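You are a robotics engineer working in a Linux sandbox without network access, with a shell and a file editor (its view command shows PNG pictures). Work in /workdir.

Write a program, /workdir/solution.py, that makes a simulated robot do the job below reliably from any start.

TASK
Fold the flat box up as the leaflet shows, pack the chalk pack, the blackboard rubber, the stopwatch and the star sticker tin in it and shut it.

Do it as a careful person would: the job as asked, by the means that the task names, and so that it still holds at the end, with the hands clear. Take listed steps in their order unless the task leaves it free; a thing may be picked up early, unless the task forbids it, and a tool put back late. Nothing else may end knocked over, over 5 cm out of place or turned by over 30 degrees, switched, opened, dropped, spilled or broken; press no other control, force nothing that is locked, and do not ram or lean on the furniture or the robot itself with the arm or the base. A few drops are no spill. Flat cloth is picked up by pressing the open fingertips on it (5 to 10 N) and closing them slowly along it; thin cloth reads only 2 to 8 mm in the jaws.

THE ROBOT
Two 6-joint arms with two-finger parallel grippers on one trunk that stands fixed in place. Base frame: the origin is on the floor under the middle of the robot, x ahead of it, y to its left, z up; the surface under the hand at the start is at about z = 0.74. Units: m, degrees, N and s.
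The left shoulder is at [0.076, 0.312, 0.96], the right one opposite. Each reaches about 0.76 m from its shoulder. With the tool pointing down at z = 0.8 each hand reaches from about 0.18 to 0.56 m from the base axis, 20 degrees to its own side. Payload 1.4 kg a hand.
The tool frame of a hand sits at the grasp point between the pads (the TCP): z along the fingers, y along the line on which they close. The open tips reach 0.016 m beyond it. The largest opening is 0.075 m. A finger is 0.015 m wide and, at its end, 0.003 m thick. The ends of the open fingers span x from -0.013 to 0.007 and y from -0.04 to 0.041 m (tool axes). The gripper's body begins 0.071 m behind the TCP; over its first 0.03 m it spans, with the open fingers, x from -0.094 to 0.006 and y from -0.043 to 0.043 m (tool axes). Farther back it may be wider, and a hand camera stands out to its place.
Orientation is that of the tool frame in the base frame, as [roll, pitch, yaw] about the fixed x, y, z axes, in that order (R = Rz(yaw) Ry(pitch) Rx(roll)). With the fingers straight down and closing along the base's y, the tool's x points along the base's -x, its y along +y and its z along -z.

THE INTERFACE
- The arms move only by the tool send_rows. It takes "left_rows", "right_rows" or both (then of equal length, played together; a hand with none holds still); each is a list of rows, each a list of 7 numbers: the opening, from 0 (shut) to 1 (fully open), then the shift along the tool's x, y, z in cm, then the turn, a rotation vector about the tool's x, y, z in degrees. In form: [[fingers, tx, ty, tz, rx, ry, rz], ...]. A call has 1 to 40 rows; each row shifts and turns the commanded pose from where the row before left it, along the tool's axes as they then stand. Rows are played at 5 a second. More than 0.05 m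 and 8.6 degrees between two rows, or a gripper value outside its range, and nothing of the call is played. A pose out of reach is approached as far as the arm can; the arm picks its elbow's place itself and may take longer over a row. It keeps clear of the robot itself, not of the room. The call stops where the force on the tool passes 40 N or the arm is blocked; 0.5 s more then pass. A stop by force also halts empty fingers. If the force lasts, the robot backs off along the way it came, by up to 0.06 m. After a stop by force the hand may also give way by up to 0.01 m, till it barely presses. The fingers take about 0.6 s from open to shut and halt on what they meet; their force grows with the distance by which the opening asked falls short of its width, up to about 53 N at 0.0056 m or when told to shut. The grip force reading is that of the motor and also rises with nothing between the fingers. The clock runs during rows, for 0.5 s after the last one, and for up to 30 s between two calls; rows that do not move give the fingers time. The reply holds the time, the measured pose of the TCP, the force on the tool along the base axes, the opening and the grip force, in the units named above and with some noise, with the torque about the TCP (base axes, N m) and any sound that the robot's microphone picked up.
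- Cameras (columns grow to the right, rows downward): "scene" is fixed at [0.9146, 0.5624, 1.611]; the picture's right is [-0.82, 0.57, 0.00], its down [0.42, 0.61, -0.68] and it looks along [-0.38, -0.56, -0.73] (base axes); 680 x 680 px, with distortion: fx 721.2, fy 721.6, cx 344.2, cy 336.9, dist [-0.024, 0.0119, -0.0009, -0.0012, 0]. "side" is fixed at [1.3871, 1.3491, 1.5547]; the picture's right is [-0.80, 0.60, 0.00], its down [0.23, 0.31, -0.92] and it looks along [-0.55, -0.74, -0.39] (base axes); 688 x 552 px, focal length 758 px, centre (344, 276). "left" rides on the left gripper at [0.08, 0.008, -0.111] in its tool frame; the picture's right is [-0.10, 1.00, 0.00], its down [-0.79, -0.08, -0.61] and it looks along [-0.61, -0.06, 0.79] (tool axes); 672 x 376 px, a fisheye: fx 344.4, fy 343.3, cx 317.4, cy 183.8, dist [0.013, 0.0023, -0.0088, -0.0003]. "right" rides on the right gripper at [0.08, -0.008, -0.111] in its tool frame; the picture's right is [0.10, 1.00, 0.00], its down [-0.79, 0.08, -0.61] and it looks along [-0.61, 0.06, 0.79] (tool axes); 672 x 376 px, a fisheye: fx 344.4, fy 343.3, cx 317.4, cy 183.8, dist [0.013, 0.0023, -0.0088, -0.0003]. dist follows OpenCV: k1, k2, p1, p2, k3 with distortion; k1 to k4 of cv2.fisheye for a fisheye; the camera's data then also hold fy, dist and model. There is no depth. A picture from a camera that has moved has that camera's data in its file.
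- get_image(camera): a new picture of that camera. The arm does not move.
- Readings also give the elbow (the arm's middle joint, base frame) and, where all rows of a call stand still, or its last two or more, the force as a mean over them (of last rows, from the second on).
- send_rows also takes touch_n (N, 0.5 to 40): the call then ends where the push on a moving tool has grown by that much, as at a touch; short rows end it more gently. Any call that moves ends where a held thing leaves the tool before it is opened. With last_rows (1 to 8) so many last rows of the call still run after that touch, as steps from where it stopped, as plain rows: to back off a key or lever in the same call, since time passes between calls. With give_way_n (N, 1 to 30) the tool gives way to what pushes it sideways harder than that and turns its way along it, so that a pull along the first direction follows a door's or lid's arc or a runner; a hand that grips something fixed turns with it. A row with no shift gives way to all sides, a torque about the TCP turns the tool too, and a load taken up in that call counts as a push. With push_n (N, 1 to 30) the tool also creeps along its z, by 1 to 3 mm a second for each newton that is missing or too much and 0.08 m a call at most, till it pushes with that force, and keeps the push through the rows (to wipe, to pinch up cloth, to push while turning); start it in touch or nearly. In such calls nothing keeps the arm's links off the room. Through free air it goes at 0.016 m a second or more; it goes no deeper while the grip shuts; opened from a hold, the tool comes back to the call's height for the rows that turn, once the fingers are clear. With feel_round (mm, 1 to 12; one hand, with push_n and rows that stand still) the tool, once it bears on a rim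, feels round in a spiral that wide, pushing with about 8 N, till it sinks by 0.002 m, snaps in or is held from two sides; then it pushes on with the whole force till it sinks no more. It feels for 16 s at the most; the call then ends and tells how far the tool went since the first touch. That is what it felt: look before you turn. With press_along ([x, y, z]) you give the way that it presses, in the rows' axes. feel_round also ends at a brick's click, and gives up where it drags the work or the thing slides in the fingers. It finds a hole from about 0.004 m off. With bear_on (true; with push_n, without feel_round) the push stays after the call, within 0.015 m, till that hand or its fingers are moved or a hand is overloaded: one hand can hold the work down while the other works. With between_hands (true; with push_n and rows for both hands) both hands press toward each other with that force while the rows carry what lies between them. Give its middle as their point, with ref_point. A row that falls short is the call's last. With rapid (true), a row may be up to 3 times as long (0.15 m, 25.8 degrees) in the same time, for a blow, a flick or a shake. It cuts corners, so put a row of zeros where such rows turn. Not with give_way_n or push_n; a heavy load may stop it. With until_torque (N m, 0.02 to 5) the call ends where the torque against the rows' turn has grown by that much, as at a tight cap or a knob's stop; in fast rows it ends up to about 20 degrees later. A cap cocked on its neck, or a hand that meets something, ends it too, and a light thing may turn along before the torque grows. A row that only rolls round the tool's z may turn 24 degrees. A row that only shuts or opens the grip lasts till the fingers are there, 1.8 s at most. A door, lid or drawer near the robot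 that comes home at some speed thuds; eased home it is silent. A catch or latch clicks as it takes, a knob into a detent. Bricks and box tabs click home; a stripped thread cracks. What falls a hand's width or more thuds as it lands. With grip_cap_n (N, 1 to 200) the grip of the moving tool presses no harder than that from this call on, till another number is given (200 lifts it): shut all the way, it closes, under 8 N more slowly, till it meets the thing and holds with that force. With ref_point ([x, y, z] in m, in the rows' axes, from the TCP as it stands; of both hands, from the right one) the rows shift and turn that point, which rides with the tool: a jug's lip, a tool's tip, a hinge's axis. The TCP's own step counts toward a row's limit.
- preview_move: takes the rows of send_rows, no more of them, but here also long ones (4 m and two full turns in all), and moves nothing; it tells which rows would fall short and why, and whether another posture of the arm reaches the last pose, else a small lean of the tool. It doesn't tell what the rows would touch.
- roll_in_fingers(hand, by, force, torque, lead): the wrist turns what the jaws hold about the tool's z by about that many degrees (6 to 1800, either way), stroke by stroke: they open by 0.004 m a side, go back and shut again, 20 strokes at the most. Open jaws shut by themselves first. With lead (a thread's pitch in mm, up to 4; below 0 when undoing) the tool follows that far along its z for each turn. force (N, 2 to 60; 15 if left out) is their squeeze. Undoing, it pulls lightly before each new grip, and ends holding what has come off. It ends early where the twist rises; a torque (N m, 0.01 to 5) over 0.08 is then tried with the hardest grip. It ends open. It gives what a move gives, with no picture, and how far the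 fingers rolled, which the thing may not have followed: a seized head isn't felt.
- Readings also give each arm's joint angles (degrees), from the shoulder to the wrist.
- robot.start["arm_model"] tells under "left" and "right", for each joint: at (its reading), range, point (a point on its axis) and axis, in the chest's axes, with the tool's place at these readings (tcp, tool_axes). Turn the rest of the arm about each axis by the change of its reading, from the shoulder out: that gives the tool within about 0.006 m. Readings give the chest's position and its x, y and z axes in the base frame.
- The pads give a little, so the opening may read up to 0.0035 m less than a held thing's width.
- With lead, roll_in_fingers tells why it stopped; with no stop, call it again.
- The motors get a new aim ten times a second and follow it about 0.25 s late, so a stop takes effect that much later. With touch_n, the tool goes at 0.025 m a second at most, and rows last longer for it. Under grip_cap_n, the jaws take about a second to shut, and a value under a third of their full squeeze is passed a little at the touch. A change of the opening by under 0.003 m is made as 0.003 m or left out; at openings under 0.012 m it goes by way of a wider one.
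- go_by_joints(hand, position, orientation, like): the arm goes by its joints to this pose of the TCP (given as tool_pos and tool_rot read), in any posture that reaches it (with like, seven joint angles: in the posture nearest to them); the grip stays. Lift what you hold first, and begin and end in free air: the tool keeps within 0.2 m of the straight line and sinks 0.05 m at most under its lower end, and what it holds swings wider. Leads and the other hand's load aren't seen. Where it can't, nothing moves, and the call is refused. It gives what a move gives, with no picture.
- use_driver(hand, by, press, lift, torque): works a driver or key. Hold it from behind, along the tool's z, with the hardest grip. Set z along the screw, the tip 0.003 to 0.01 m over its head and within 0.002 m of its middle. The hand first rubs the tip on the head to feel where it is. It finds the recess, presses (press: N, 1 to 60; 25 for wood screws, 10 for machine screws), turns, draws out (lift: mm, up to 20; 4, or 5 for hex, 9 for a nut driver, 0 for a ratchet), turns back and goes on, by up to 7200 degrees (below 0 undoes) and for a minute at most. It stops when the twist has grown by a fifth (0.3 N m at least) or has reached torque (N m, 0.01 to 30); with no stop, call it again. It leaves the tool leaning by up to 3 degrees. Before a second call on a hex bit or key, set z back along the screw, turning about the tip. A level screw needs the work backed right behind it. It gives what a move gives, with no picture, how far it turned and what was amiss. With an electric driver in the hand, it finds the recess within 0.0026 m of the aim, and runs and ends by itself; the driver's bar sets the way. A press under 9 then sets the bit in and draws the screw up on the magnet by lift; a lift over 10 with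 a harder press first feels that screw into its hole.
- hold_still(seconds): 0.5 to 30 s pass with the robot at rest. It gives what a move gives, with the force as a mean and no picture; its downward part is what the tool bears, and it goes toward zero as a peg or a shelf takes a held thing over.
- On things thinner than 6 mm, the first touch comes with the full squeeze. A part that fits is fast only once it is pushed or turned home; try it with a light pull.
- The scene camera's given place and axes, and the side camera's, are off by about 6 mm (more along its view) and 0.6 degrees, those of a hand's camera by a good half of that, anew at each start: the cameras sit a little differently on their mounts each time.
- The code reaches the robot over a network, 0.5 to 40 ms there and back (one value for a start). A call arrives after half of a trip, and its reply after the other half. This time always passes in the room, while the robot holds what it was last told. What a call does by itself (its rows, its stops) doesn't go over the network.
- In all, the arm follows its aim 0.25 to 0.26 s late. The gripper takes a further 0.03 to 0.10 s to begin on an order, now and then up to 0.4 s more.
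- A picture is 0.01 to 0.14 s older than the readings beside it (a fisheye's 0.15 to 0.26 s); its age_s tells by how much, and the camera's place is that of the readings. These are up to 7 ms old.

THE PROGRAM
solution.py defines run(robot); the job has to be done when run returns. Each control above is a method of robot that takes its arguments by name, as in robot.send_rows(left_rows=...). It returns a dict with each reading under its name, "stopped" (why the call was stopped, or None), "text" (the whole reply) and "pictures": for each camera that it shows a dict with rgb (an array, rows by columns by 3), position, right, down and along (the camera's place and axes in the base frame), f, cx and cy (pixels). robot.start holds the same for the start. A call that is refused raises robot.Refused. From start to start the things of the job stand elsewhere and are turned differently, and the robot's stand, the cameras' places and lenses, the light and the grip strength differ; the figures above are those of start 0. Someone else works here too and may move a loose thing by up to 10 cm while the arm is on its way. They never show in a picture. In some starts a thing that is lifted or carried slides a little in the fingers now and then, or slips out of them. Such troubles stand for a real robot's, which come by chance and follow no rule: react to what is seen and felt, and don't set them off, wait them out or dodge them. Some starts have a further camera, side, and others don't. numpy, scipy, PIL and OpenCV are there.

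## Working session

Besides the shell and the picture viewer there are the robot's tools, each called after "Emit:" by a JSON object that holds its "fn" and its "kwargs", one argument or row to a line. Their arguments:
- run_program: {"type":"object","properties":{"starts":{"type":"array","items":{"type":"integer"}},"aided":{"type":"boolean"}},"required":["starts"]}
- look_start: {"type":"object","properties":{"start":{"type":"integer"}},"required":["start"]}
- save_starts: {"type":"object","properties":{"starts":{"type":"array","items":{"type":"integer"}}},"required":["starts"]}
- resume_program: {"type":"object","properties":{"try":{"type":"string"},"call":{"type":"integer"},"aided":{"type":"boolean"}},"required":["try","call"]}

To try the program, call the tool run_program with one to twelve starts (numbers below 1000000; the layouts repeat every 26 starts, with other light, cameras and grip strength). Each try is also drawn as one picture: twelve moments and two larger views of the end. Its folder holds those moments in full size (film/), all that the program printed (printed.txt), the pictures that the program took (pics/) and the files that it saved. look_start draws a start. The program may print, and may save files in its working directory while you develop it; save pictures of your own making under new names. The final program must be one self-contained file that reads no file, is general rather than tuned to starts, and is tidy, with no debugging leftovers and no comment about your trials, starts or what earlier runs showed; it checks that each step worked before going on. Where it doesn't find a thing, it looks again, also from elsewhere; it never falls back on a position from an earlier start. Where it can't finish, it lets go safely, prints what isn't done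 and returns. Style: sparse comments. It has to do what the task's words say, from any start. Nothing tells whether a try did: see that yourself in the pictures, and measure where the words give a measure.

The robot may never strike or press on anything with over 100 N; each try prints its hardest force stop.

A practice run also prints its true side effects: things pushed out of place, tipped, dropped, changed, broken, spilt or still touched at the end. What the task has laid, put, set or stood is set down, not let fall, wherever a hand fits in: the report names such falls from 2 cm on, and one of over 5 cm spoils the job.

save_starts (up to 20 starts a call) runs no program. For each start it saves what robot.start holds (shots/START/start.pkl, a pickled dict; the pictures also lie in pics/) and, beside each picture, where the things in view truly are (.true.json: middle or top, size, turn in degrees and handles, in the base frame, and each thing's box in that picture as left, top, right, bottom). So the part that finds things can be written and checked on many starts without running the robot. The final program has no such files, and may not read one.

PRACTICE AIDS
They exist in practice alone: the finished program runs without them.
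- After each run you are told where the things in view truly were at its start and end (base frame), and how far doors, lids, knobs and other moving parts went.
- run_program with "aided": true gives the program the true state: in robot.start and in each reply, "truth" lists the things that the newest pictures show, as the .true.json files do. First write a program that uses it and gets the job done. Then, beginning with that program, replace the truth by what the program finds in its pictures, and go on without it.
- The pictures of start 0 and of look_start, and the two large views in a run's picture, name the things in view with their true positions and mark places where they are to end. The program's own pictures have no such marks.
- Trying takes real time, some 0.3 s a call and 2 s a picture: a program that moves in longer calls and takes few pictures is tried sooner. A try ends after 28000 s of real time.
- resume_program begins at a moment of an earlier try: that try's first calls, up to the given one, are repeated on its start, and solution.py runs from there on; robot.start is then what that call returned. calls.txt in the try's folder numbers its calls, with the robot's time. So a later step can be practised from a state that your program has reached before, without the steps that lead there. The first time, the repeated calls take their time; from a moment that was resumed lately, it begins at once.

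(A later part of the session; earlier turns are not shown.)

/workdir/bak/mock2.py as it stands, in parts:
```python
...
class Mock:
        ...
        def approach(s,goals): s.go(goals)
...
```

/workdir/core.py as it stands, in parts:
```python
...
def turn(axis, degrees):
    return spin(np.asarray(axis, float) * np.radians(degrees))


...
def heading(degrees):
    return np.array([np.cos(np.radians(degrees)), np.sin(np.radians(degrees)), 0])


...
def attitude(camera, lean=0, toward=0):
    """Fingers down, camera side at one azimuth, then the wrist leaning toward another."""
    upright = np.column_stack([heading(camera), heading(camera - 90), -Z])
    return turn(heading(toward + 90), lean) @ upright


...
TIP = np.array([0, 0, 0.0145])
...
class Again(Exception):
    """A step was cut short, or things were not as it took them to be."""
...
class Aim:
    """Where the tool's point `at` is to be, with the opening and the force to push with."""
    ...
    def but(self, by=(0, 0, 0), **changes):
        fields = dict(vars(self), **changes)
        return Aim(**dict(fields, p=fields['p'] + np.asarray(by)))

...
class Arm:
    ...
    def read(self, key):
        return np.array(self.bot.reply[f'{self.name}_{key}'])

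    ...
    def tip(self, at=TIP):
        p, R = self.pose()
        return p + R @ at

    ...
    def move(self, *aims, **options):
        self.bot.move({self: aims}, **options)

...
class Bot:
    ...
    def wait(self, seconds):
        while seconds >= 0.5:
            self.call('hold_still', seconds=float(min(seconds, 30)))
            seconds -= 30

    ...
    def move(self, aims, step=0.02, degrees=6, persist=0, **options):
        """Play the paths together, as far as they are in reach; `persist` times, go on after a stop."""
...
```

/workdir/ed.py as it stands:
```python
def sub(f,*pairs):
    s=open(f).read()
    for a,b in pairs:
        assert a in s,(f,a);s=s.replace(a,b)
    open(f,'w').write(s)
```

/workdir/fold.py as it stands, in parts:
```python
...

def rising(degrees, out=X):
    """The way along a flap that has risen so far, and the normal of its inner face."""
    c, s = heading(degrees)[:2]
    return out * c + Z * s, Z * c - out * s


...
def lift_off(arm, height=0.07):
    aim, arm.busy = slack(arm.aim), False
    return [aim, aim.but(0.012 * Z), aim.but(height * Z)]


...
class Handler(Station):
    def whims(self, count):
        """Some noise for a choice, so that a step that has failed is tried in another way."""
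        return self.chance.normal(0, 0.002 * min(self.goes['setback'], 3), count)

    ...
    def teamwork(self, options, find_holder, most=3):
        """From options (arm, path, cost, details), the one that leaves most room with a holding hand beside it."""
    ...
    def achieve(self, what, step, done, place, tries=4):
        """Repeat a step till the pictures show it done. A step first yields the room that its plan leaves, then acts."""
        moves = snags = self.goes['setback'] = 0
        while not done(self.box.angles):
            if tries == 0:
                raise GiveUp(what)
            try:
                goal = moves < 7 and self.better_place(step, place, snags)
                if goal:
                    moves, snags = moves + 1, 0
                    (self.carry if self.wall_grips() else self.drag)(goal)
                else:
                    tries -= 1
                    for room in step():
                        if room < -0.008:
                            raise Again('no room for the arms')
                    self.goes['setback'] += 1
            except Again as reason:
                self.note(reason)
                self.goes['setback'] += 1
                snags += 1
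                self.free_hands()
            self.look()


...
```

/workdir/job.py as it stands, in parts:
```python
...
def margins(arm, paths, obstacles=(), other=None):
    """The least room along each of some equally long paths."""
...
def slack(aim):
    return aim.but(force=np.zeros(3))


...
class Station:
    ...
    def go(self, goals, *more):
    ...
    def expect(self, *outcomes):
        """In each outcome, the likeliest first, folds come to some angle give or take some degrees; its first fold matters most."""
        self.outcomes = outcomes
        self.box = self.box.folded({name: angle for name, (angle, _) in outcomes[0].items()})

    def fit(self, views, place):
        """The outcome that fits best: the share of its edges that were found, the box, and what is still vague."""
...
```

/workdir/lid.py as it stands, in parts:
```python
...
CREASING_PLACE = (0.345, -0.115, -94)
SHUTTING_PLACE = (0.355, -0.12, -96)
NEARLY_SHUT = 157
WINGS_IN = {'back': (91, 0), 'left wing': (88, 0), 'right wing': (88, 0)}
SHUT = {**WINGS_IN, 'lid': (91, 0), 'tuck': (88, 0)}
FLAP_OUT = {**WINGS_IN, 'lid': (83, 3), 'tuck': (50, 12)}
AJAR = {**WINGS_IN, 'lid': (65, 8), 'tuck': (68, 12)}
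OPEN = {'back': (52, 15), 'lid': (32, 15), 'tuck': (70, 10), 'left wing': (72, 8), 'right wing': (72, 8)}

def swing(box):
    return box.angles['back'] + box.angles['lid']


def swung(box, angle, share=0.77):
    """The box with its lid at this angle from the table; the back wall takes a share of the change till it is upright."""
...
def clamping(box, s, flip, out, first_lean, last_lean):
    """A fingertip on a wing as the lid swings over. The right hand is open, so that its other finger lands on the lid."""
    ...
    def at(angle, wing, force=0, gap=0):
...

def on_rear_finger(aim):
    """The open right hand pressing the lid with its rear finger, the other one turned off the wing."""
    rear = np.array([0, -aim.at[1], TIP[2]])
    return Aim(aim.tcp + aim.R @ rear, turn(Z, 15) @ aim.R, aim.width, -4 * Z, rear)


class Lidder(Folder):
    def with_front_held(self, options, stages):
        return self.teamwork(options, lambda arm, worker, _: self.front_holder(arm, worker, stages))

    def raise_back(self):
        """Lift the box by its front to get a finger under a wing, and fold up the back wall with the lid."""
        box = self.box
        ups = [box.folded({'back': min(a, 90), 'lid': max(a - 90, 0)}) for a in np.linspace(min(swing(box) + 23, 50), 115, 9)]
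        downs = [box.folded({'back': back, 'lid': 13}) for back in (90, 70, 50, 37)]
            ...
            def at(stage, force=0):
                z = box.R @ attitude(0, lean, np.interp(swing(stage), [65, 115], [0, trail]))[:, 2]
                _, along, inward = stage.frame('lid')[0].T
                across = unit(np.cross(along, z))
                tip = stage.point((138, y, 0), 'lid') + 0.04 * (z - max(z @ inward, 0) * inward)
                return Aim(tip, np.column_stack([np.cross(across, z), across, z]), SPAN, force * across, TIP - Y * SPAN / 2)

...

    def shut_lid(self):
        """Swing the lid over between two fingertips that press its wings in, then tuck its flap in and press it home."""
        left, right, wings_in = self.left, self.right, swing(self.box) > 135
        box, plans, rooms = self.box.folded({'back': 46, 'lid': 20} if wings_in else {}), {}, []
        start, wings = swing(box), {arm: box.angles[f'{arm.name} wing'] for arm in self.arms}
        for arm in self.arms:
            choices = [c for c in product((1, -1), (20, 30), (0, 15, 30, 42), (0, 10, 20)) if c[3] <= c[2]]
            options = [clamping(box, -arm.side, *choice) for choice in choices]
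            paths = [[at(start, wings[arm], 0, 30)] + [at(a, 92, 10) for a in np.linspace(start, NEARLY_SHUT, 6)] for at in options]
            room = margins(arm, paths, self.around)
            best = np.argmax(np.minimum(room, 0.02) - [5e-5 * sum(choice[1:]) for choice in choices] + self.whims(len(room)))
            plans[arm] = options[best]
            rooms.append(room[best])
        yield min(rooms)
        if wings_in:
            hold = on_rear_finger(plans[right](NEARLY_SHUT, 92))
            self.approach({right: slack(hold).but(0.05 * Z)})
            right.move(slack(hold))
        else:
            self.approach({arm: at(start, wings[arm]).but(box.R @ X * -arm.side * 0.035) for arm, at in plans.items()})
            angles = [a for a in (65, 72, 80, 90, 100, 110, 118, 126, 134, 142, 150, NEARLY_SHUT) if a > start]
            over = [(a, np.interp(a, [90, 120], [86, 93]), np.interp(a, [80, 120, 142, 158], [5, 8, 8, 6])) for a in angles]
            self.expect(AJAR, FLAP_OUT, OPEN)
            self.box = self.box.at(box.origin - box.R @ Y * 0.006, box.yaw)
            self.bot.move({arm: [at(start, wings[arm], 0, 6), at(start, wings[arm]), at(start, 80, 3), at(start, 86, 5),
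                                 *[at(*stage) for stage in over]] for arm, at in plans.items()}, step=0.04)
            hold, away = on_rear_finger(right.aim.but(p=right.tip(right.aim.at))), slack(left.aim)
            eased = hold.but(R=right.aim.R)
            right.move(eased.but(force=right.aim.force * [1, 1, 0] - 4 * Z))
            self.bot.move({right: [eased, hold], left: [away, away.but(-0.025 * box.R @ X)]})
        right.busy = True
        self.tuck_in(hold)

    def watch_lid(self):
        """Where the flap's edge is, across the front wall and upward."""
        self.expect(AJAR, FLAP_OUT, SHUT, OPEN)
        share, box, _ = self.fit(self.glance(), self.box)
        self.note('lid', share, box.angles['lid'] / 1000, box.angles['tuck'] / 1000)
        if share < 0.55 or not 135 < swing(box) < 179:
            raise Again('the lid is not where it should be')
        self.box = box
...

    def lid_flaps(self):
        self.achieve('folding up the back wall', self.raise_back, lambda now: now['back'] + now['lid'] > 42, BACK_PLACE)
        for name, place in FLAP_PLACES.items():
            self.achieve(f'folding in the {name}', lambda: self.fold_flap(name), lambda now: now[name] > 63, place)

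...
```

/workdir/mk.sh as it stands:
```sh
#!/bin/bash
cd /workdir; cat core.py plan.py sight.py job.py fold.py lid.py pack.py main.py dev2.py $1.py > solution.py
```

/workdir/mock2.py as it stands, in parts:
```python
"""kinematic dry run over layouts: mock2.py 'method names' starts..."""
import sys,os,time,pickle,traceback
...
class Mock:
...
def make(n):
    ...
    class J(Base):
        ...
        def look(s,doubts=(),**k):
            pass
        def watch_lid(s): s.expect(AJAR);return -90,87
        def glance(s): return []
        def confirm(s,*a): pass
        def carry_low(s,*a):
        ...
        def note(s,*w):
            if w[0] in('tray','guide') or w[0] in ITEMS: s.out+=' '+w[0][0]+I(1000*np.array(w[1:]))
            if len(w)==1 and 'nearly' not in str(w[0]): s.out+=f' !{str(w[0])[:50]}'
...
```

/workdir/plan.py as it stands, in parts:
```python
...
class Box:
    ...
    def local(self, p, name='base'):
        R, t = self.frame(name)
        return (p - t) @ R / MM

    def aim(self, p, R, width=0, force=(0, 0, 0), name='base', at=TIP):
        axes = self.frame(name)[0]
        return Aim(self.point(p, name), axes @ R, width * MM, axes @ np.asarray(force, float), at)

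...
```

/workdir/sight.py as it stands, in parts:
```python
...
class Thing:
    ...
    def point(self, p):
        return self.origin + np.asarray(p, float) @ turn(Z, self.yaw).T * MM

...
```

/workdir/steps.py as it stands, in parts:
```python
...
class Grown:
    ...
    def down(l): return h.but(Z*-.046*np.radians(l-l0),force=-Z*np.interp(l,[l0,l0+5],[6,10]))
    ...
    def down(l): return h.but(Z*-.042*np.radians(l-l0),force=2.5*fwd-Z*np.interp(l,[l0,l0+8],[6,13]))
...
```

Emit:
{"fn": "resume_program", "kwargs": {
  "try": "074_start14",
  "call": 949,
  "aided": true
}}

```text
start 14: the program ran to its end; ended at 1680 s after 274 calls; force stops 0; side effects: none; picture: runs/076_start14/film.png
truly, at the start (base frame, m): flat box middle [0.364, -0.112, 0.741], turned -132.0 degrees; chalk pack middle [0.488, 0.113, 0.754], turned 51.0 degrees; flat box inside top [0.366, -0.113, 0.743], turned -132.0 degrees; blackboard rubber middle [0.558, 0.051, 0.754], turned 44.0 degrees; stopwatch middle [0.563, 0.197, 0.753], turned 58.0 degrees; star sticker tin middle [0.633, 0.132, 0.753], turned 33.0 degrees; flat box front wall middle [0.282, -0.038, 0.741], turned to -0.0 degrees (shut 90.0, open 0.0); flat box right side middle [0.28, -0.206, 0.741], turned to 0.0 degrees (shut 90.0, open 0.0); flat box wall top middle [0.261, -0.019, 0.741], turned to -0.0 degrees (shut 90.0, open 0.0); flat box left front ear middle [0.365, 0.057, 0.741], turned to -0.0 degrees (shut 90.0, open 0.0); flat box right front ear middle [0.196, -0.131, 0.741], turned to -0.0 degrees (shut 90.0, open 0.0); flat box inner wall middle [0.241, -0.001, 0.741], turned to -0.0 degrees (shut 90.0, open 0.0); flat box back wall middle [0.447, -0.187, 0.741],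 turned to -0.0 degrees (shut 90.0, open 0.0); flat box left side middle [0.449, -0.018, 0.741], turned to 0.0 degrees (shut 90.0, open 0.0); flat box right back ear middle [0.362, -0.28, 0.741], turned to 0.0 degrees (shut 90.0, open 0.0); desk things tray middle [0.558, 0.119, 0.746], turned 48.0 degrees
truly, at the end (base frame, m): flat box middle [0.384, -0.113, 0.741], turned -102.0 degrees; chalk pack middle [0.367, -0.067, 0.753], turned -102.0 degrees; blackboard rubber middle [0.423, -0.098, 0.753], turned 78.0 degrees; stopwatch middle [0.347, -0.154, 0.752], turned -20.0 degrees; star sticker tin middle [0.408, -0.175, 0.752], turned -17.0 degrees; flat box lid flap middle [0.313, -0.097, 0.811], turned to 88.6 degrees (shut 90.0, open 0.0); flat box wall top middle [0.303, -0.095, 0.791], turned to 84.5 degrees (shut 90.0, open 0.0); flat box front wall middle [0.3, -0.094, 0.766], turned to 89.4 degrees (shut 90.0, open 0.0); flat box right lid wing middle [0.367, -0.209, 0.793], turned to 88.2 degrees (shut 90.0, open 0.0); flat box inner wall middle [0.307, -0.096, 0.767], turned to 94.6 degrees (shut 90.0, open 0.0); flat box right side middle [0.363, -0.212, 0.766], turned to 90.3 degrees (shut 90.0, open 0.0); flat box lid middle [0.395, -0.115, 0.81], turned to 79.8 degrees (shut 90.0, open 0.0); flat box left lid wing middle [0.408, -0.018, 0.793], turned to 88.1 degrees (shut 90.0, open 0.0); flat box left side middle [0.406, -0.014, 0.766], turned to 90.2 degrees (shut 90.0, open 0.0); flat box back wall middle [0.471, -0.131, 0.766], turned to 86.0 degrees (shut 90.0, open 0.0); flat box left back ear middle [0.482, -0.058, 0.766], turned to 89.4 degrees (shut 90.0, open 0.0)
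truly, parts that move: flat box front wall turns from 90 (shut) to 0 (open) degrees: -0 at the start, -0 to 89.8 on the way, 89.4 at the end; flat box right side turns from 90 (shut) to 0 (open) degrees: 0 at the start, 0 to 90.4 on the way, 90.3 at the end; flat box wall top turns from 90 (shut) to 0 (open) degrees: -0 at the start, -0 to 84.5 on the way, 84.5 at the end; flat box left front ear turns from 90 (shut) to 0 (open) degrees: -0 at the start, -0 to 89.6 on the way, 89.6 at the end; flat box right front ear turns from 90 (shut) to 0 (open) degrees: -0 at the start, -0 to -0 on the way, -0 at the end; flat box inner wall turns from 90 (shut) to 0 (open) degrees: -0 at the start, -0 to 95.6 on the way, 94.6 at the end; flat box back wall turns from 90 (shut) to 0 (open) degrees: -0 at the start, -0 to 90.5 on the way, 86 at the end; flat box left side turns from 90 (shut) to 0 (open) degrees: 0 at the start, 0 to 90.3 on the way, 90.2 at the end
nd : row 25, 26 (row 25: joint 6 at its end (1 is at the shoulder) [('(74,30,91,51,106,-37)', 41, 47)] ['(74,30,91,51,106,-37)', '(0,31,89,75,75,54)']
  . #1157 d(3,4)-1 LB=90 F=89 tk=69 T84 |l (-68,-105,91) F(4,1,-1) w36
  . #1159 d(3,4)-1 LB=90 F=89 tk=68 T84 |l (-63,-130,135) F(-8,-1,0) w36
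    left hand : row 25, 26 (row 25: joint 6 at its end (1 is at the shoulder) [('(74,30,91,51,106,-37)', 41, 47)] ['(74,30,91,51,106,-37)', '(0,31,89,75,75,54)']
    no free way for the arms
  . #1161 d(3,4)-1 LB=90 F=89 tk=68 T84 |l (-64,-140,176) F(-1,-1,-3) w48
  . #1163 d(3,4)-1 LB=90 F=89 tk=68 T84 |l (-64,-140,195) F(-1,1,-2) w48
  . #1165 d(3,4)-1 LB=90 F=89 tk=68 T84 |r (92,49,186) F(-1,-9,-2) w75
  . #1167 d(3,4)-1 LB=90 F=89 tk=68 T84 |r (92,62,201) F(0,-7,-3) w75
  look v3 s0.81 #1172 t1619 d(3,1)-0 LB=86/90 F=85/89 tk=62/68
  . #1174 d(3,1)-0 LB=90 F=89 tk=68 T84 |r (100,-1,142) F(0,6,1) w72
  . #1178 d(3,1)-0 LB=90 F=89 tk=68 T84 |r (77,24,74) F(1,1,1) w72
    lid 767 73 68
    guide 5 -30 165 16
  . #1185 d(4,2)-0 LB=90 F=89 T84 |r (77,24,79) F(1,3,-3) w72
  . #1187 d(4,2)-0 LB=90 F=89 T84 |l (-31,-118,96) F(5,1,1) w0 |r (77,25,80) F(0,0,-1) w72
    lid 768 73 70
  . #1194 d(4,7)-2 LB=90 F=89 I=90 B=85 T84 |l (-32,-115,82) F(7,4,-2) w0 |r (77,28,82) F(1,1,-2) w72
    lid 780 65 66
  . #1201 d(2,0)-0 LB=90 F=89 I=90 B=85 lid=70 T84 |l (-30,-95,85) F(-3,-2,0) w0 |r (74,23,82) F(0,1,-1) w72
  . #1203 d(-2,8)-5 LB=90 F=89 I=90 B=84 lid=70 tk=88 T84 |l (-41,-69,75) F(-10,-8,-2) w0 |r (74,25,81) F(1,3,4) w72
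  . #1205 d(-2,11)-6 LB=89 F=90 I=90 B=86 lid=80 tk=90 T84 |l (-42,-69,54) F(-5,-5,4) w0 |r (74,20,67) F(0,2,14) w72
  . #1207 d(-2,11)-6 LB=89 F=90 I=90 B=86 lid=80 tk=90 T84 |r (75,20,66) F(1,-1,18) w72
  . #1209 d(-2,11)-6 LB=89 F=90 I=90 B=86 lid=80 tk=90 T84 |r (75,20,65) F(0,2,21) w72
  . #1211 d(-2,11)-6 LB=89 F=90 I=90 B=86 lid=80 tk=90 T84 |r (76,19,64) F(1,-1,24) w72
  . #1213 d(-2,11)-6 LB=89 F=89 I=90 B=86 lid=80 tk=90 T84 |l (-32,-110,87) F(5,3,-1) w0 |r (74,21,66) F(0,2,15) w72
  . #1215 d(-2,11)-6 LB=89 F=89 I=90 B=86 lid=80 T84 |r (75,19,63) F(2,-1,27) w72
  . #1216 d(-2,10)-6 LB=89 F=89 I=90 B=86 lid=80 T84 |r (74,19,63) F(1,-1,27) w72
  . #1218 d(-2,10)-6 LB=89 F=89 I=90 B=86 lid=80 T84 |r (74,22,121) F(1,1,-4) w72
  look v3 s0.43 #1223 t1680 d(3,0)-1 LB=86/89 F=85/89 I=93/90 B=91/86 lid=76/80 tk=73/89 Lw=88/88 Rw=88/88
GiveUp('shutting the lid')
real s 391 {'preview_move': 50, 'send_rows': 139, 'hold_still': 64, 'get_image': 53} cpu 85
```

```bash
cd /workdir && sed -E 's/ (LB|RB|F|I|Lw|Rw)=(8[6-9]|9[0-6])//g; s/ T84//' runs/076_start14/moves.txt | cut -c1-150 | head -72
```

```text
shutting the lid at (355,-120,272)
  . #951 d(4,1)-0 B=46 lid=20 Lw=70 |l (-233,-21,203) F(0,-1,-4) w30
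  . #953 d(4,1)-0 B=46 lid=20 Lw=70 |l (-147,156,175) F(-5,-11,-3) w0
  . #955 d(4,1)-0 B=46 lid=20 Lw=70 |r (307,-30,204) F(2,5,1) w0
  . #957 d(4,1)-0 B=46 lid=20 Lw=70 |r (130,192,178) F(0,-14,-3) w71
  . #961 d(1,6)+1 Rw=100 |l (-98,-39,88) F(-3,2,2) w0 |r (95,-36,88) F(5,1,6) w71
  . #963 d(1,6)+1 Rw=99 |r (72,31,78) F(7,-2,4) w71
  . #965 d(0,6)+1 |l (-127,-37,84) F(4,3,0) w0 |r (74,32,76) F(1,0,4) w71
    lid 730 64 67
    guide 10 -60 165 16
  . #972 d(3,1)-1 |r (77,24,77) F(0,-1,1) w71
  . #974 d(3,1)-1 |l (-131,-37,202) F(1,-2,-2) w0 |r (77,24,76) F(1,-1,1) w71
  . #976 d(3,1)-1 |l (-102,-98,202) F(3,3,1) w0 |r (77,24,77) F(1,0,1) w71
  . #978 d(3,1)-1 |l (-61,-120,99) F(-3,-1,0) w0 |r (77,24,77) F(-1,-2,1) w71
    lid 778 64 67
  . #985 d(2,1)-1 |l (-62,-99,78) F(-6,-2,1) w0 |r (77,24,77) F(0,-1,1) w71
  . #987 d(0,11)-6 lid=68 tk=91 |l (-72,-66,70) F(-7,-4,-2) w0 |r (76,25,76) F(0,2,5) w71
  . #989 d(0,12)-7 lid=75 tk=92 |l (-69,-67,54) F(-1,-2,4) w0 |r (76,22,67) F(1,1,15) w71
  . #991 d(0,12)-7 lid=75 tk=92 |r (77,23,66) F(1,4,18) w71
  . #993 d(0,12)-7 lid=75 tk=92 |r (77,22,65) F(0,1,20) w71
  . #995 d(0,12)-7 lid=75 tk=92 |r (77,21,65) F(-1,0,25) w71
  . #997 d(0,12)-7 lid=75 tk=92 |r (78,21,63) F(-1,2,26) w71
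  . #999 d(0,12)-7 lid=75 tk=91 |l (-59,-111,90) F(6,1,-2) w0 |r (76,23,67) F(1,3,17) w71
  . #1001 d(0,12)-7 lid=75 tk=91 |r (77,21,64) F(1,3,26) w71
  . #1002 d(0,12)-7 lid=76 |r (76,22,64) F(2,3,27) w71
  . #1004 d(0,12)-7 lid=76 tk=68 |r (74,23,121) F(1,0,-2) w71
  look v3 s0.45 #1009 t1402 d(4,1)+0 B=92/89 lid=74/76 tk=61/68/88/88
  . #1011 d(4,1)+0 tk=68 |r (101,0,141) F(1,-5,-1) w71
  . #1015 d(4,1)+0 tk=68 |r (78,24,75) F(-1,1,2) w71
    lid 758 74 61
    guide 9 -30 165 16
  . #1022 d(3,1)-0 B=89 tk=68 |r (76,24,79) F(0,-2,-2) w71
  . #1024 d(3,1)-0 B=89 tk=68 |l (-31,-121,99) F(-5,-2,1) w0 |r (76,25,80) F(1,-1,-1) w71
    lid 767 74 64
  . #1031 d(4,2)-0 tk=68 |l (-32,-114,62) F(-4,-2,2) w0 |r (77,26,80) F(0,0,-2) w71
    left hand : row 5 (row 5:  meet the robot's body [('(74,44,86,43,106,-37)', 1, 29)] ['(74,43,85,44,106,-37)', '(3,33,101,60,77,57)']
  . #1033 d(4,2)-0 tk=68 |l (-35,-125,103) F(-1,1,-3) w13 |r (77,26,81) F(0,0,-2) w71
  . #1035 d(4,2)-0 tk=68 |l (-34,-126,123) F(-2,1,-4) w13 |r (77,26,81) F(-1,0,-2) w71
  . #1037 d(4,2)-0 tk=68 |r (84,36,123) F(0,-5,-3) w75
  . #1039 d(4,2)-0 tk=68 |r (84,37,141) F(-1,-1,-2) w75
  look v3 s0.46 #1044 t1436 d(3,3)-0 B=92/89 lid=73/76 tk=67/68/88/88
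  . #1046 d(3,3)-0 |r (101,0,142) F(0,2,2) w72
  . #1050 d(3,3)-0 |r (77,24,74) F(-1,1,2) w72
    lid 777 74 62
    guide 16 -60 165 16
  . #1057 d(3,2)-0 tk=68 |r (78,22,78) F(0,0,-3) w72
  . #1059 d(3,2)-0 tk=68 |l (-61,-120,97) F(6,1,0) w0 |r (77,23,78) F(-1,0,-2) w72
    lid 787 74 62
  . #1066 d(4,1)-0 tk=68 |l (-63,-115,61) F(-1,-1,4) w0 |r (78,23,79) F(1,0,-2) w72
    left hand : row 5 (row 5:  meet the robot's body [('(72,38,96,38,106,-38)', 1, 56)] ['(72,37,95,40,106,-38)', '(1,34,99,62,75,55)']
  . #1068 d(4,1)-0 tk=68 |l (-65,-129,102) F(-1,0,-3) w13 |r (78,23,79) F(0,1,-3) w72
  . #1070 d(4,1)-0 tk=68 |l (-64,-128,122) F(-1,1,-2) w13 |r (78,23,79) F(0,0,-3) w72
  . #1072 d(4,1)-0 tk=68 |r (84,36,119) F(0,-3,-3) w75
  . #1074 d(4,1)-0 tk=68 |r (85,36,141) F(-1,0,-1) w75
  look v3 s0.41 #1079 t1470 d(4,2)-0/90 B=92/89 lid=74/76 tk=62/68/88/88
  . #1081 d(3,2)-0 tk=69 |l (-69,-106,92) F(6,3,0) w36
  . #1083 d(3,2)-0 tk=68 |l (-64,-131,136) F(-4,-2,-1) w36
    left hand : row 24, 25 (row 24: joint 6 at its end (1 is at the shoulder) [('(74,30,91,51,106,-36)', 40, 46)] ['(74,30,91,51,106,-36)', '(0,31,89,
  . #1085 d(3,2)-1 tk=70 |l (-69,-107,91) F(5,1,1) w36
  . #1087 d(3,2)-1 tk=68 |l (-65,-132,136) F(-1,1,0) w36
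    left hand : row 25, 26 (row 25: joint 6 at its end (1 is at the shoulder) [('(74,30,91,51,106,-36)', 40, 46)] ['(74,30,91,51,106,-36)', '(0,31,89,
  . #1089 d(3,2)-1 tk=70 |l (-69,-106,91) F(4,1,1) w36
  . #1091 d(3,2)-1 tk=68 |l (-64,-131,136) F(-6,-1,-1) w36
    left hand : row 25, 26 (row 25: joint 6 at its end (1 is at the shoulder) [('(74,30,91,51,106,-36)', 40, 46)] ['(74,30,91,51,106,-36)', '(0,31,89,
  . #1093 d(3,3)-1 tk=69 |l (-68,-106,92) F(4,1,0) w36
  . #1095 d(3,3)-1 tk=68 |l (-64,-131,137) F(2,0,2) w36
    left hand : row 25, 26 (row 25: joint 6 at its end (1 is at the shoulder) [('(74,30,91,51,106,-36)', 40, 46)] ['(74,30,91,51,106,-36)', '(0,31,89,
    no free way for the arms
  . #1097 d(3,3)-1 tk=68 |l (-66,-142,176) F(0,0,-1) w48
  . #1099 d(3,3)-1 tk=68 |l (-66,-143,196) F(-1,0,-3) w48
  . #1101 d(3,3)-1 tk=68 |r (94,51,185) F(-1,-6,-3) w75
  . #1103 d(3,3)-1 tk=68 |r (94,64,199) F(0,-2,-2) w75
```

```bash
cd /workdir && export OMP_NUM_THREADS=1 OPENBLAS_NUM_THREADS=1
cat > p1.py <<'E'
from ed import sub
s=open('lid.py').read()
a=s.index("    def shut_lid(self):");b=s.index("    def lid_flaps(")
s=s[:a]+'''    def shut_lid(self):
        left, right, box = self.left, self.right, self.box
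        clamps, rooms = zip(*(self.best_clamp(arm) for arm in self.arms)) if swing(box) < AJAR_FROM else ((), ())
        room, blade, hold = self.tucking_pair()
        yield min([room, *rooms])
        if clamps:
            self.swing_over(dict(zip(self.arms, clamps)))
            self.hand_over()
        else:
            self.approach({right: on_lid(box, hold, 65).but(0.04 * Z)})
        right.busy = True
        self.watch_lid()
        right.move(on_lid(self.box, hold, 65, 4 * (swing(self.box) < 162)), step=0.012)
        self.go({left: as_blade(self.box, blade, -116, 85)})
        self.tuck_in(blade, hold)
        self.expect(SHUT, FLAP_OUT, AJAR, OPEN)
        right.move(on_lid(self.box, hold, 92, 20, 1))
        self.bot.wait(15)
        right.move(*lift_off(right))

    def best_clamp(self, arm):
        start, wing = swing(self.box), self.box.angles[f'{arm.name} wing']
        choices = [c for c in product((1, -1), (20, 30), (0, 15, 30, 42), (0, 10, 20)) if c[3] <= c[2]]
        options = [clamping(self.box, -arm.side, *choice) for choice in choices]
        paths = [[at(start, wing, 0, 30)] + [at(a, 92, 10) for a in np.linspace(start, NEARLY_SHUT, 6)] for at in options]
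        room = margins(arm, paths, self.around)
        best = np.argmax(np.minimum(room, 0.02) - [5e-5 * sum(choice[1:]) for choice in choices] + self.whims(len(room)))
        return options[best], room[best]

    def tucking_pair(self):
        """A blade and a hold on the lid, nearly in line so that the box doesn't turn between them, and their room."""
        box, options = self.box.at(self.box.point((0, -8, 0)), self.box.yaw), []
        for x, camera, lean in product((-45, -25, -5), (165, 180, 195), (10, 15)):
            blade = x, attitude(camera, lean, -90)
            path = [as_blade(box, blade, *stop) for stop in ((-116, 85), (-68, 75, 5), (-71, 46, 5))]
            options.append((self.left, path, 3e-4 * (15 - lean) + 1e-4 * abs(camera - 180), blade))

        def in_line(arm, worker, push):
            choices = list(product((10, 30, 50), range(195, 400, 30), (10, 22, 34), (45, 90)))
            holds = [(box.local(push)[0] + off, attitude(*turned)) for off, *turned in choices]
            room = margins(arm, [[on_lid(box, hold, 65, 5, 4), on_lid(box, hold, 82, 20, 4)] for hold in holds], self.around, worker)
            best = np.argmax(np.minimum(room, 0.02) - [2e-4 * (off + lean + abs(camera - 270) / 5) for off, camera, lean, _ in choices])
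            return holds[best], room[best]

        room, _, blade, hold = self.teamwork(options, in_line)
        return room, blade, hold

    def swing_over(self, clamps):
        """Swing the lid over between two fingertips that press its wings in."""
        box, start = self.box, swing(self.box)
        wings = {arm: box.angles[f'{arm.name} wing'] for arm in self.arms}
        self.approach({arm: at(start, wings[arm]).but(box.R @ X * -arm.side * 0.035) for arm, at in clamps.items()})
        angles = [a for a in (65, 72, 80, 90, 100, 110, 118, 126, 134, 142, 150, NEARLY_SHUT) if a > start]
        over = [(a, np.interp(a, [90, 120], [86, 93]), np.interp(a, [80, 120, 142, 158], [5, 8, 8, 6])) for a in angles]
        self.box = box.at(box.point((0, -6, 0)), box.yaw)
        self.expect(AJAR, FLAP_OUT, OPEN)
        self.bot.move({arm: [at(start, wings[arm], 0, 6), at(start, wings[arm]), at(start, 80, 3), at(start, 86, 5),
                             *[at(*stage) for stage in over]] for arm, at in clamps.items()}, step=0.04)

    def hand_over(self):
        """Take the fingertips off the wings; the right hand shuts toward its other finger, which keeps the lid down."""
        left, right, clamp, away = self.left, self.right, self.right.aim, slack(self.left.aim)

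        def rear(width):
            return TIP - np.sign(clamp.at[1]) * Y * width / 2

        def hold(twist, width=clamp.width):
            return Aim(spot, turn(Z, twist) @ clamp.R, width, -4 * Z, rear(width))

        spot = right.tip(rear(clamp.width))
        right.move(hold(0).but(force=clamp.force * [1, 1, 0] - 4 * Z))
        self.bot.move({right: [hold(0), hold(15)], left: [away, away.but(self.box.R @ [-0.03, 0, 0]), away.but(self.box.R @ [-0.06, 0, 0.02])]})
        right.move(hold(50), *[hold(50, width) for width in np.linspace(clamp.width, 0, 7)], hold(50, 0))

    def watch_lid(self):
        """Where the flap's edge is, across the front wall and upward."""
        self.expect(AJAR, FLAP_OUT, SHUT, OPEN)
        share, box, _ = self.fit(self.glance(), self.box)
        self.note('lid', share, box.angles['lid'] / 1000, box.angles['tuck'] / 1000)
        if share < 0.55 or not AJAR_FROM < swing(box) < 179:
            raise Again('the lid is not where it should be')
        self.box = box
        return box.local(box.point((0, 338.5, 0), 'tuck'))[1:]

    def tuck_in(self, blade, hold):
        """Bend the flap in by its edge and take it down behind the front wall; a flap that hangs outside is lifted first."""
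        left, right = self.left, self.right

        def both(stops, *pressing):
            self.bot.move({left: [as_blade(self.box, blade, *stop) for stop in stops], right: [on_lid(self.box, hold, *pressing)]}, step=0.007)

        y, z = self.watch_lid()
        if z < 68:
            stops = (y - 14, 85), (y - 14, z - 8), (y - 2, z - 8), (-93, z - 4, 4), (-93, 74, 4), (-93, 78), (-116, 85)
            left.move(*[as_blade(self.box, (blade[0], attitude(180)), *stop) for stop in stops], step=0.008)
            y, z = self.watch_lid()
        if z < 62:
            raise Again('the flap stays down outside')
        lid, height = swing(self.box) - 90, right.tip()[2]
        both([(y - 14, z - 8), (y - 3, z - 8)], lid, 4)
        both([(-68, z - 13, 5)], lid, 6, 4)
        for force in (5, 9):
            both([(-71, 46, force)], 77, 11, 0.7 * force)
            both([(-71, 46, force)], 80, 20, 0.7 * force)
            if force > 5 or lid + np.degrees((height - right.tip()[2]) / 0.064) > 80:
                break
            both([(-66, 55, 9)], 74, 6, 6)
        both([(-76, 47), (-79, 62), (-112, 90)], 82, 12, 1)

'''+s[b:]
a=s.index("def on_rear_finger");b=s.index("class Lidder")
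s=s[:a]+'''def on_lid(box, hold, lid, weight=0, forward=0):
    return box.aim((hold[0], 23, 54 + 64 * heading(lid)[0]), hold[1], 0, (0, -forward, -weight))


def as_blade(box, blade, y, z, force=0):
    return box.aim((blade[0], y, z), blade[1], 0, (0, force, 0))


'''+s[b:]
s=s.replace("NEARLY_SHUT = 157\n","AJAR_FROM, NEARLY_SHUT = 135, 157\n").replace("SHUTTING_PLACE = (0.355, -0.12, -96)","SHUTTING_PLACE = (0.368, -0.105, -103)")
open('lid.py','w').write(s)
sub('fold.py',("goal = moves < 7 and self","goal = moves < 7 and swing(self.box) < 120 and self"),
("def rising(degrees","def swing(box):\n    return box.angles['back'] + box.angles['lid']\n\n\ndef rising(degrees"))
sub('lid.py',("def swing(box):\n    return box.angles['back'] + box.angles['lid']\n\n\n",""))
sub('mock2.py',("s.expect(AJAR);return -90,87","s.expect(AJAR);return -90,87\n        def tucking_pair(s):\n            r=Base.tucking_pair(s);s.pair=r;return r"))
E
python p1.py; ./mk.sh x5; python mock2.py "state(j,'074_start14',949);j.close();r,b,h=j.pair;print(r,b[0],h[0],h[1].round(2))" 14; python sc.py sh
```

```text
14: |cl |slc 20(362,-104,257) [54c 3e 1s]
0.02 -45 -34.99999999999999 [[-0.92 -0.28 -0.26]
 [-0.21  0.94 -0.26]
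 [ 0.32 -0.19 -0.93]]
sh
  -70 | -73 -51 -38-150 |-194-172-159-180 |-324-302-289-286
  -85 |  -7 -17 -19 -38 | -57 -49 -50 -60 |-179-170-171-182
 -100 |  14  10  -6 -19 |  20  20   7   2 | -25 -16 -35 -56
 -115 |  20  20  20   6 |  20  20 -24 -93 |   6 -67-111-117
 -130 | -14  -0 -89-115 | -51-112-119-119 |-102-109-115-125
```

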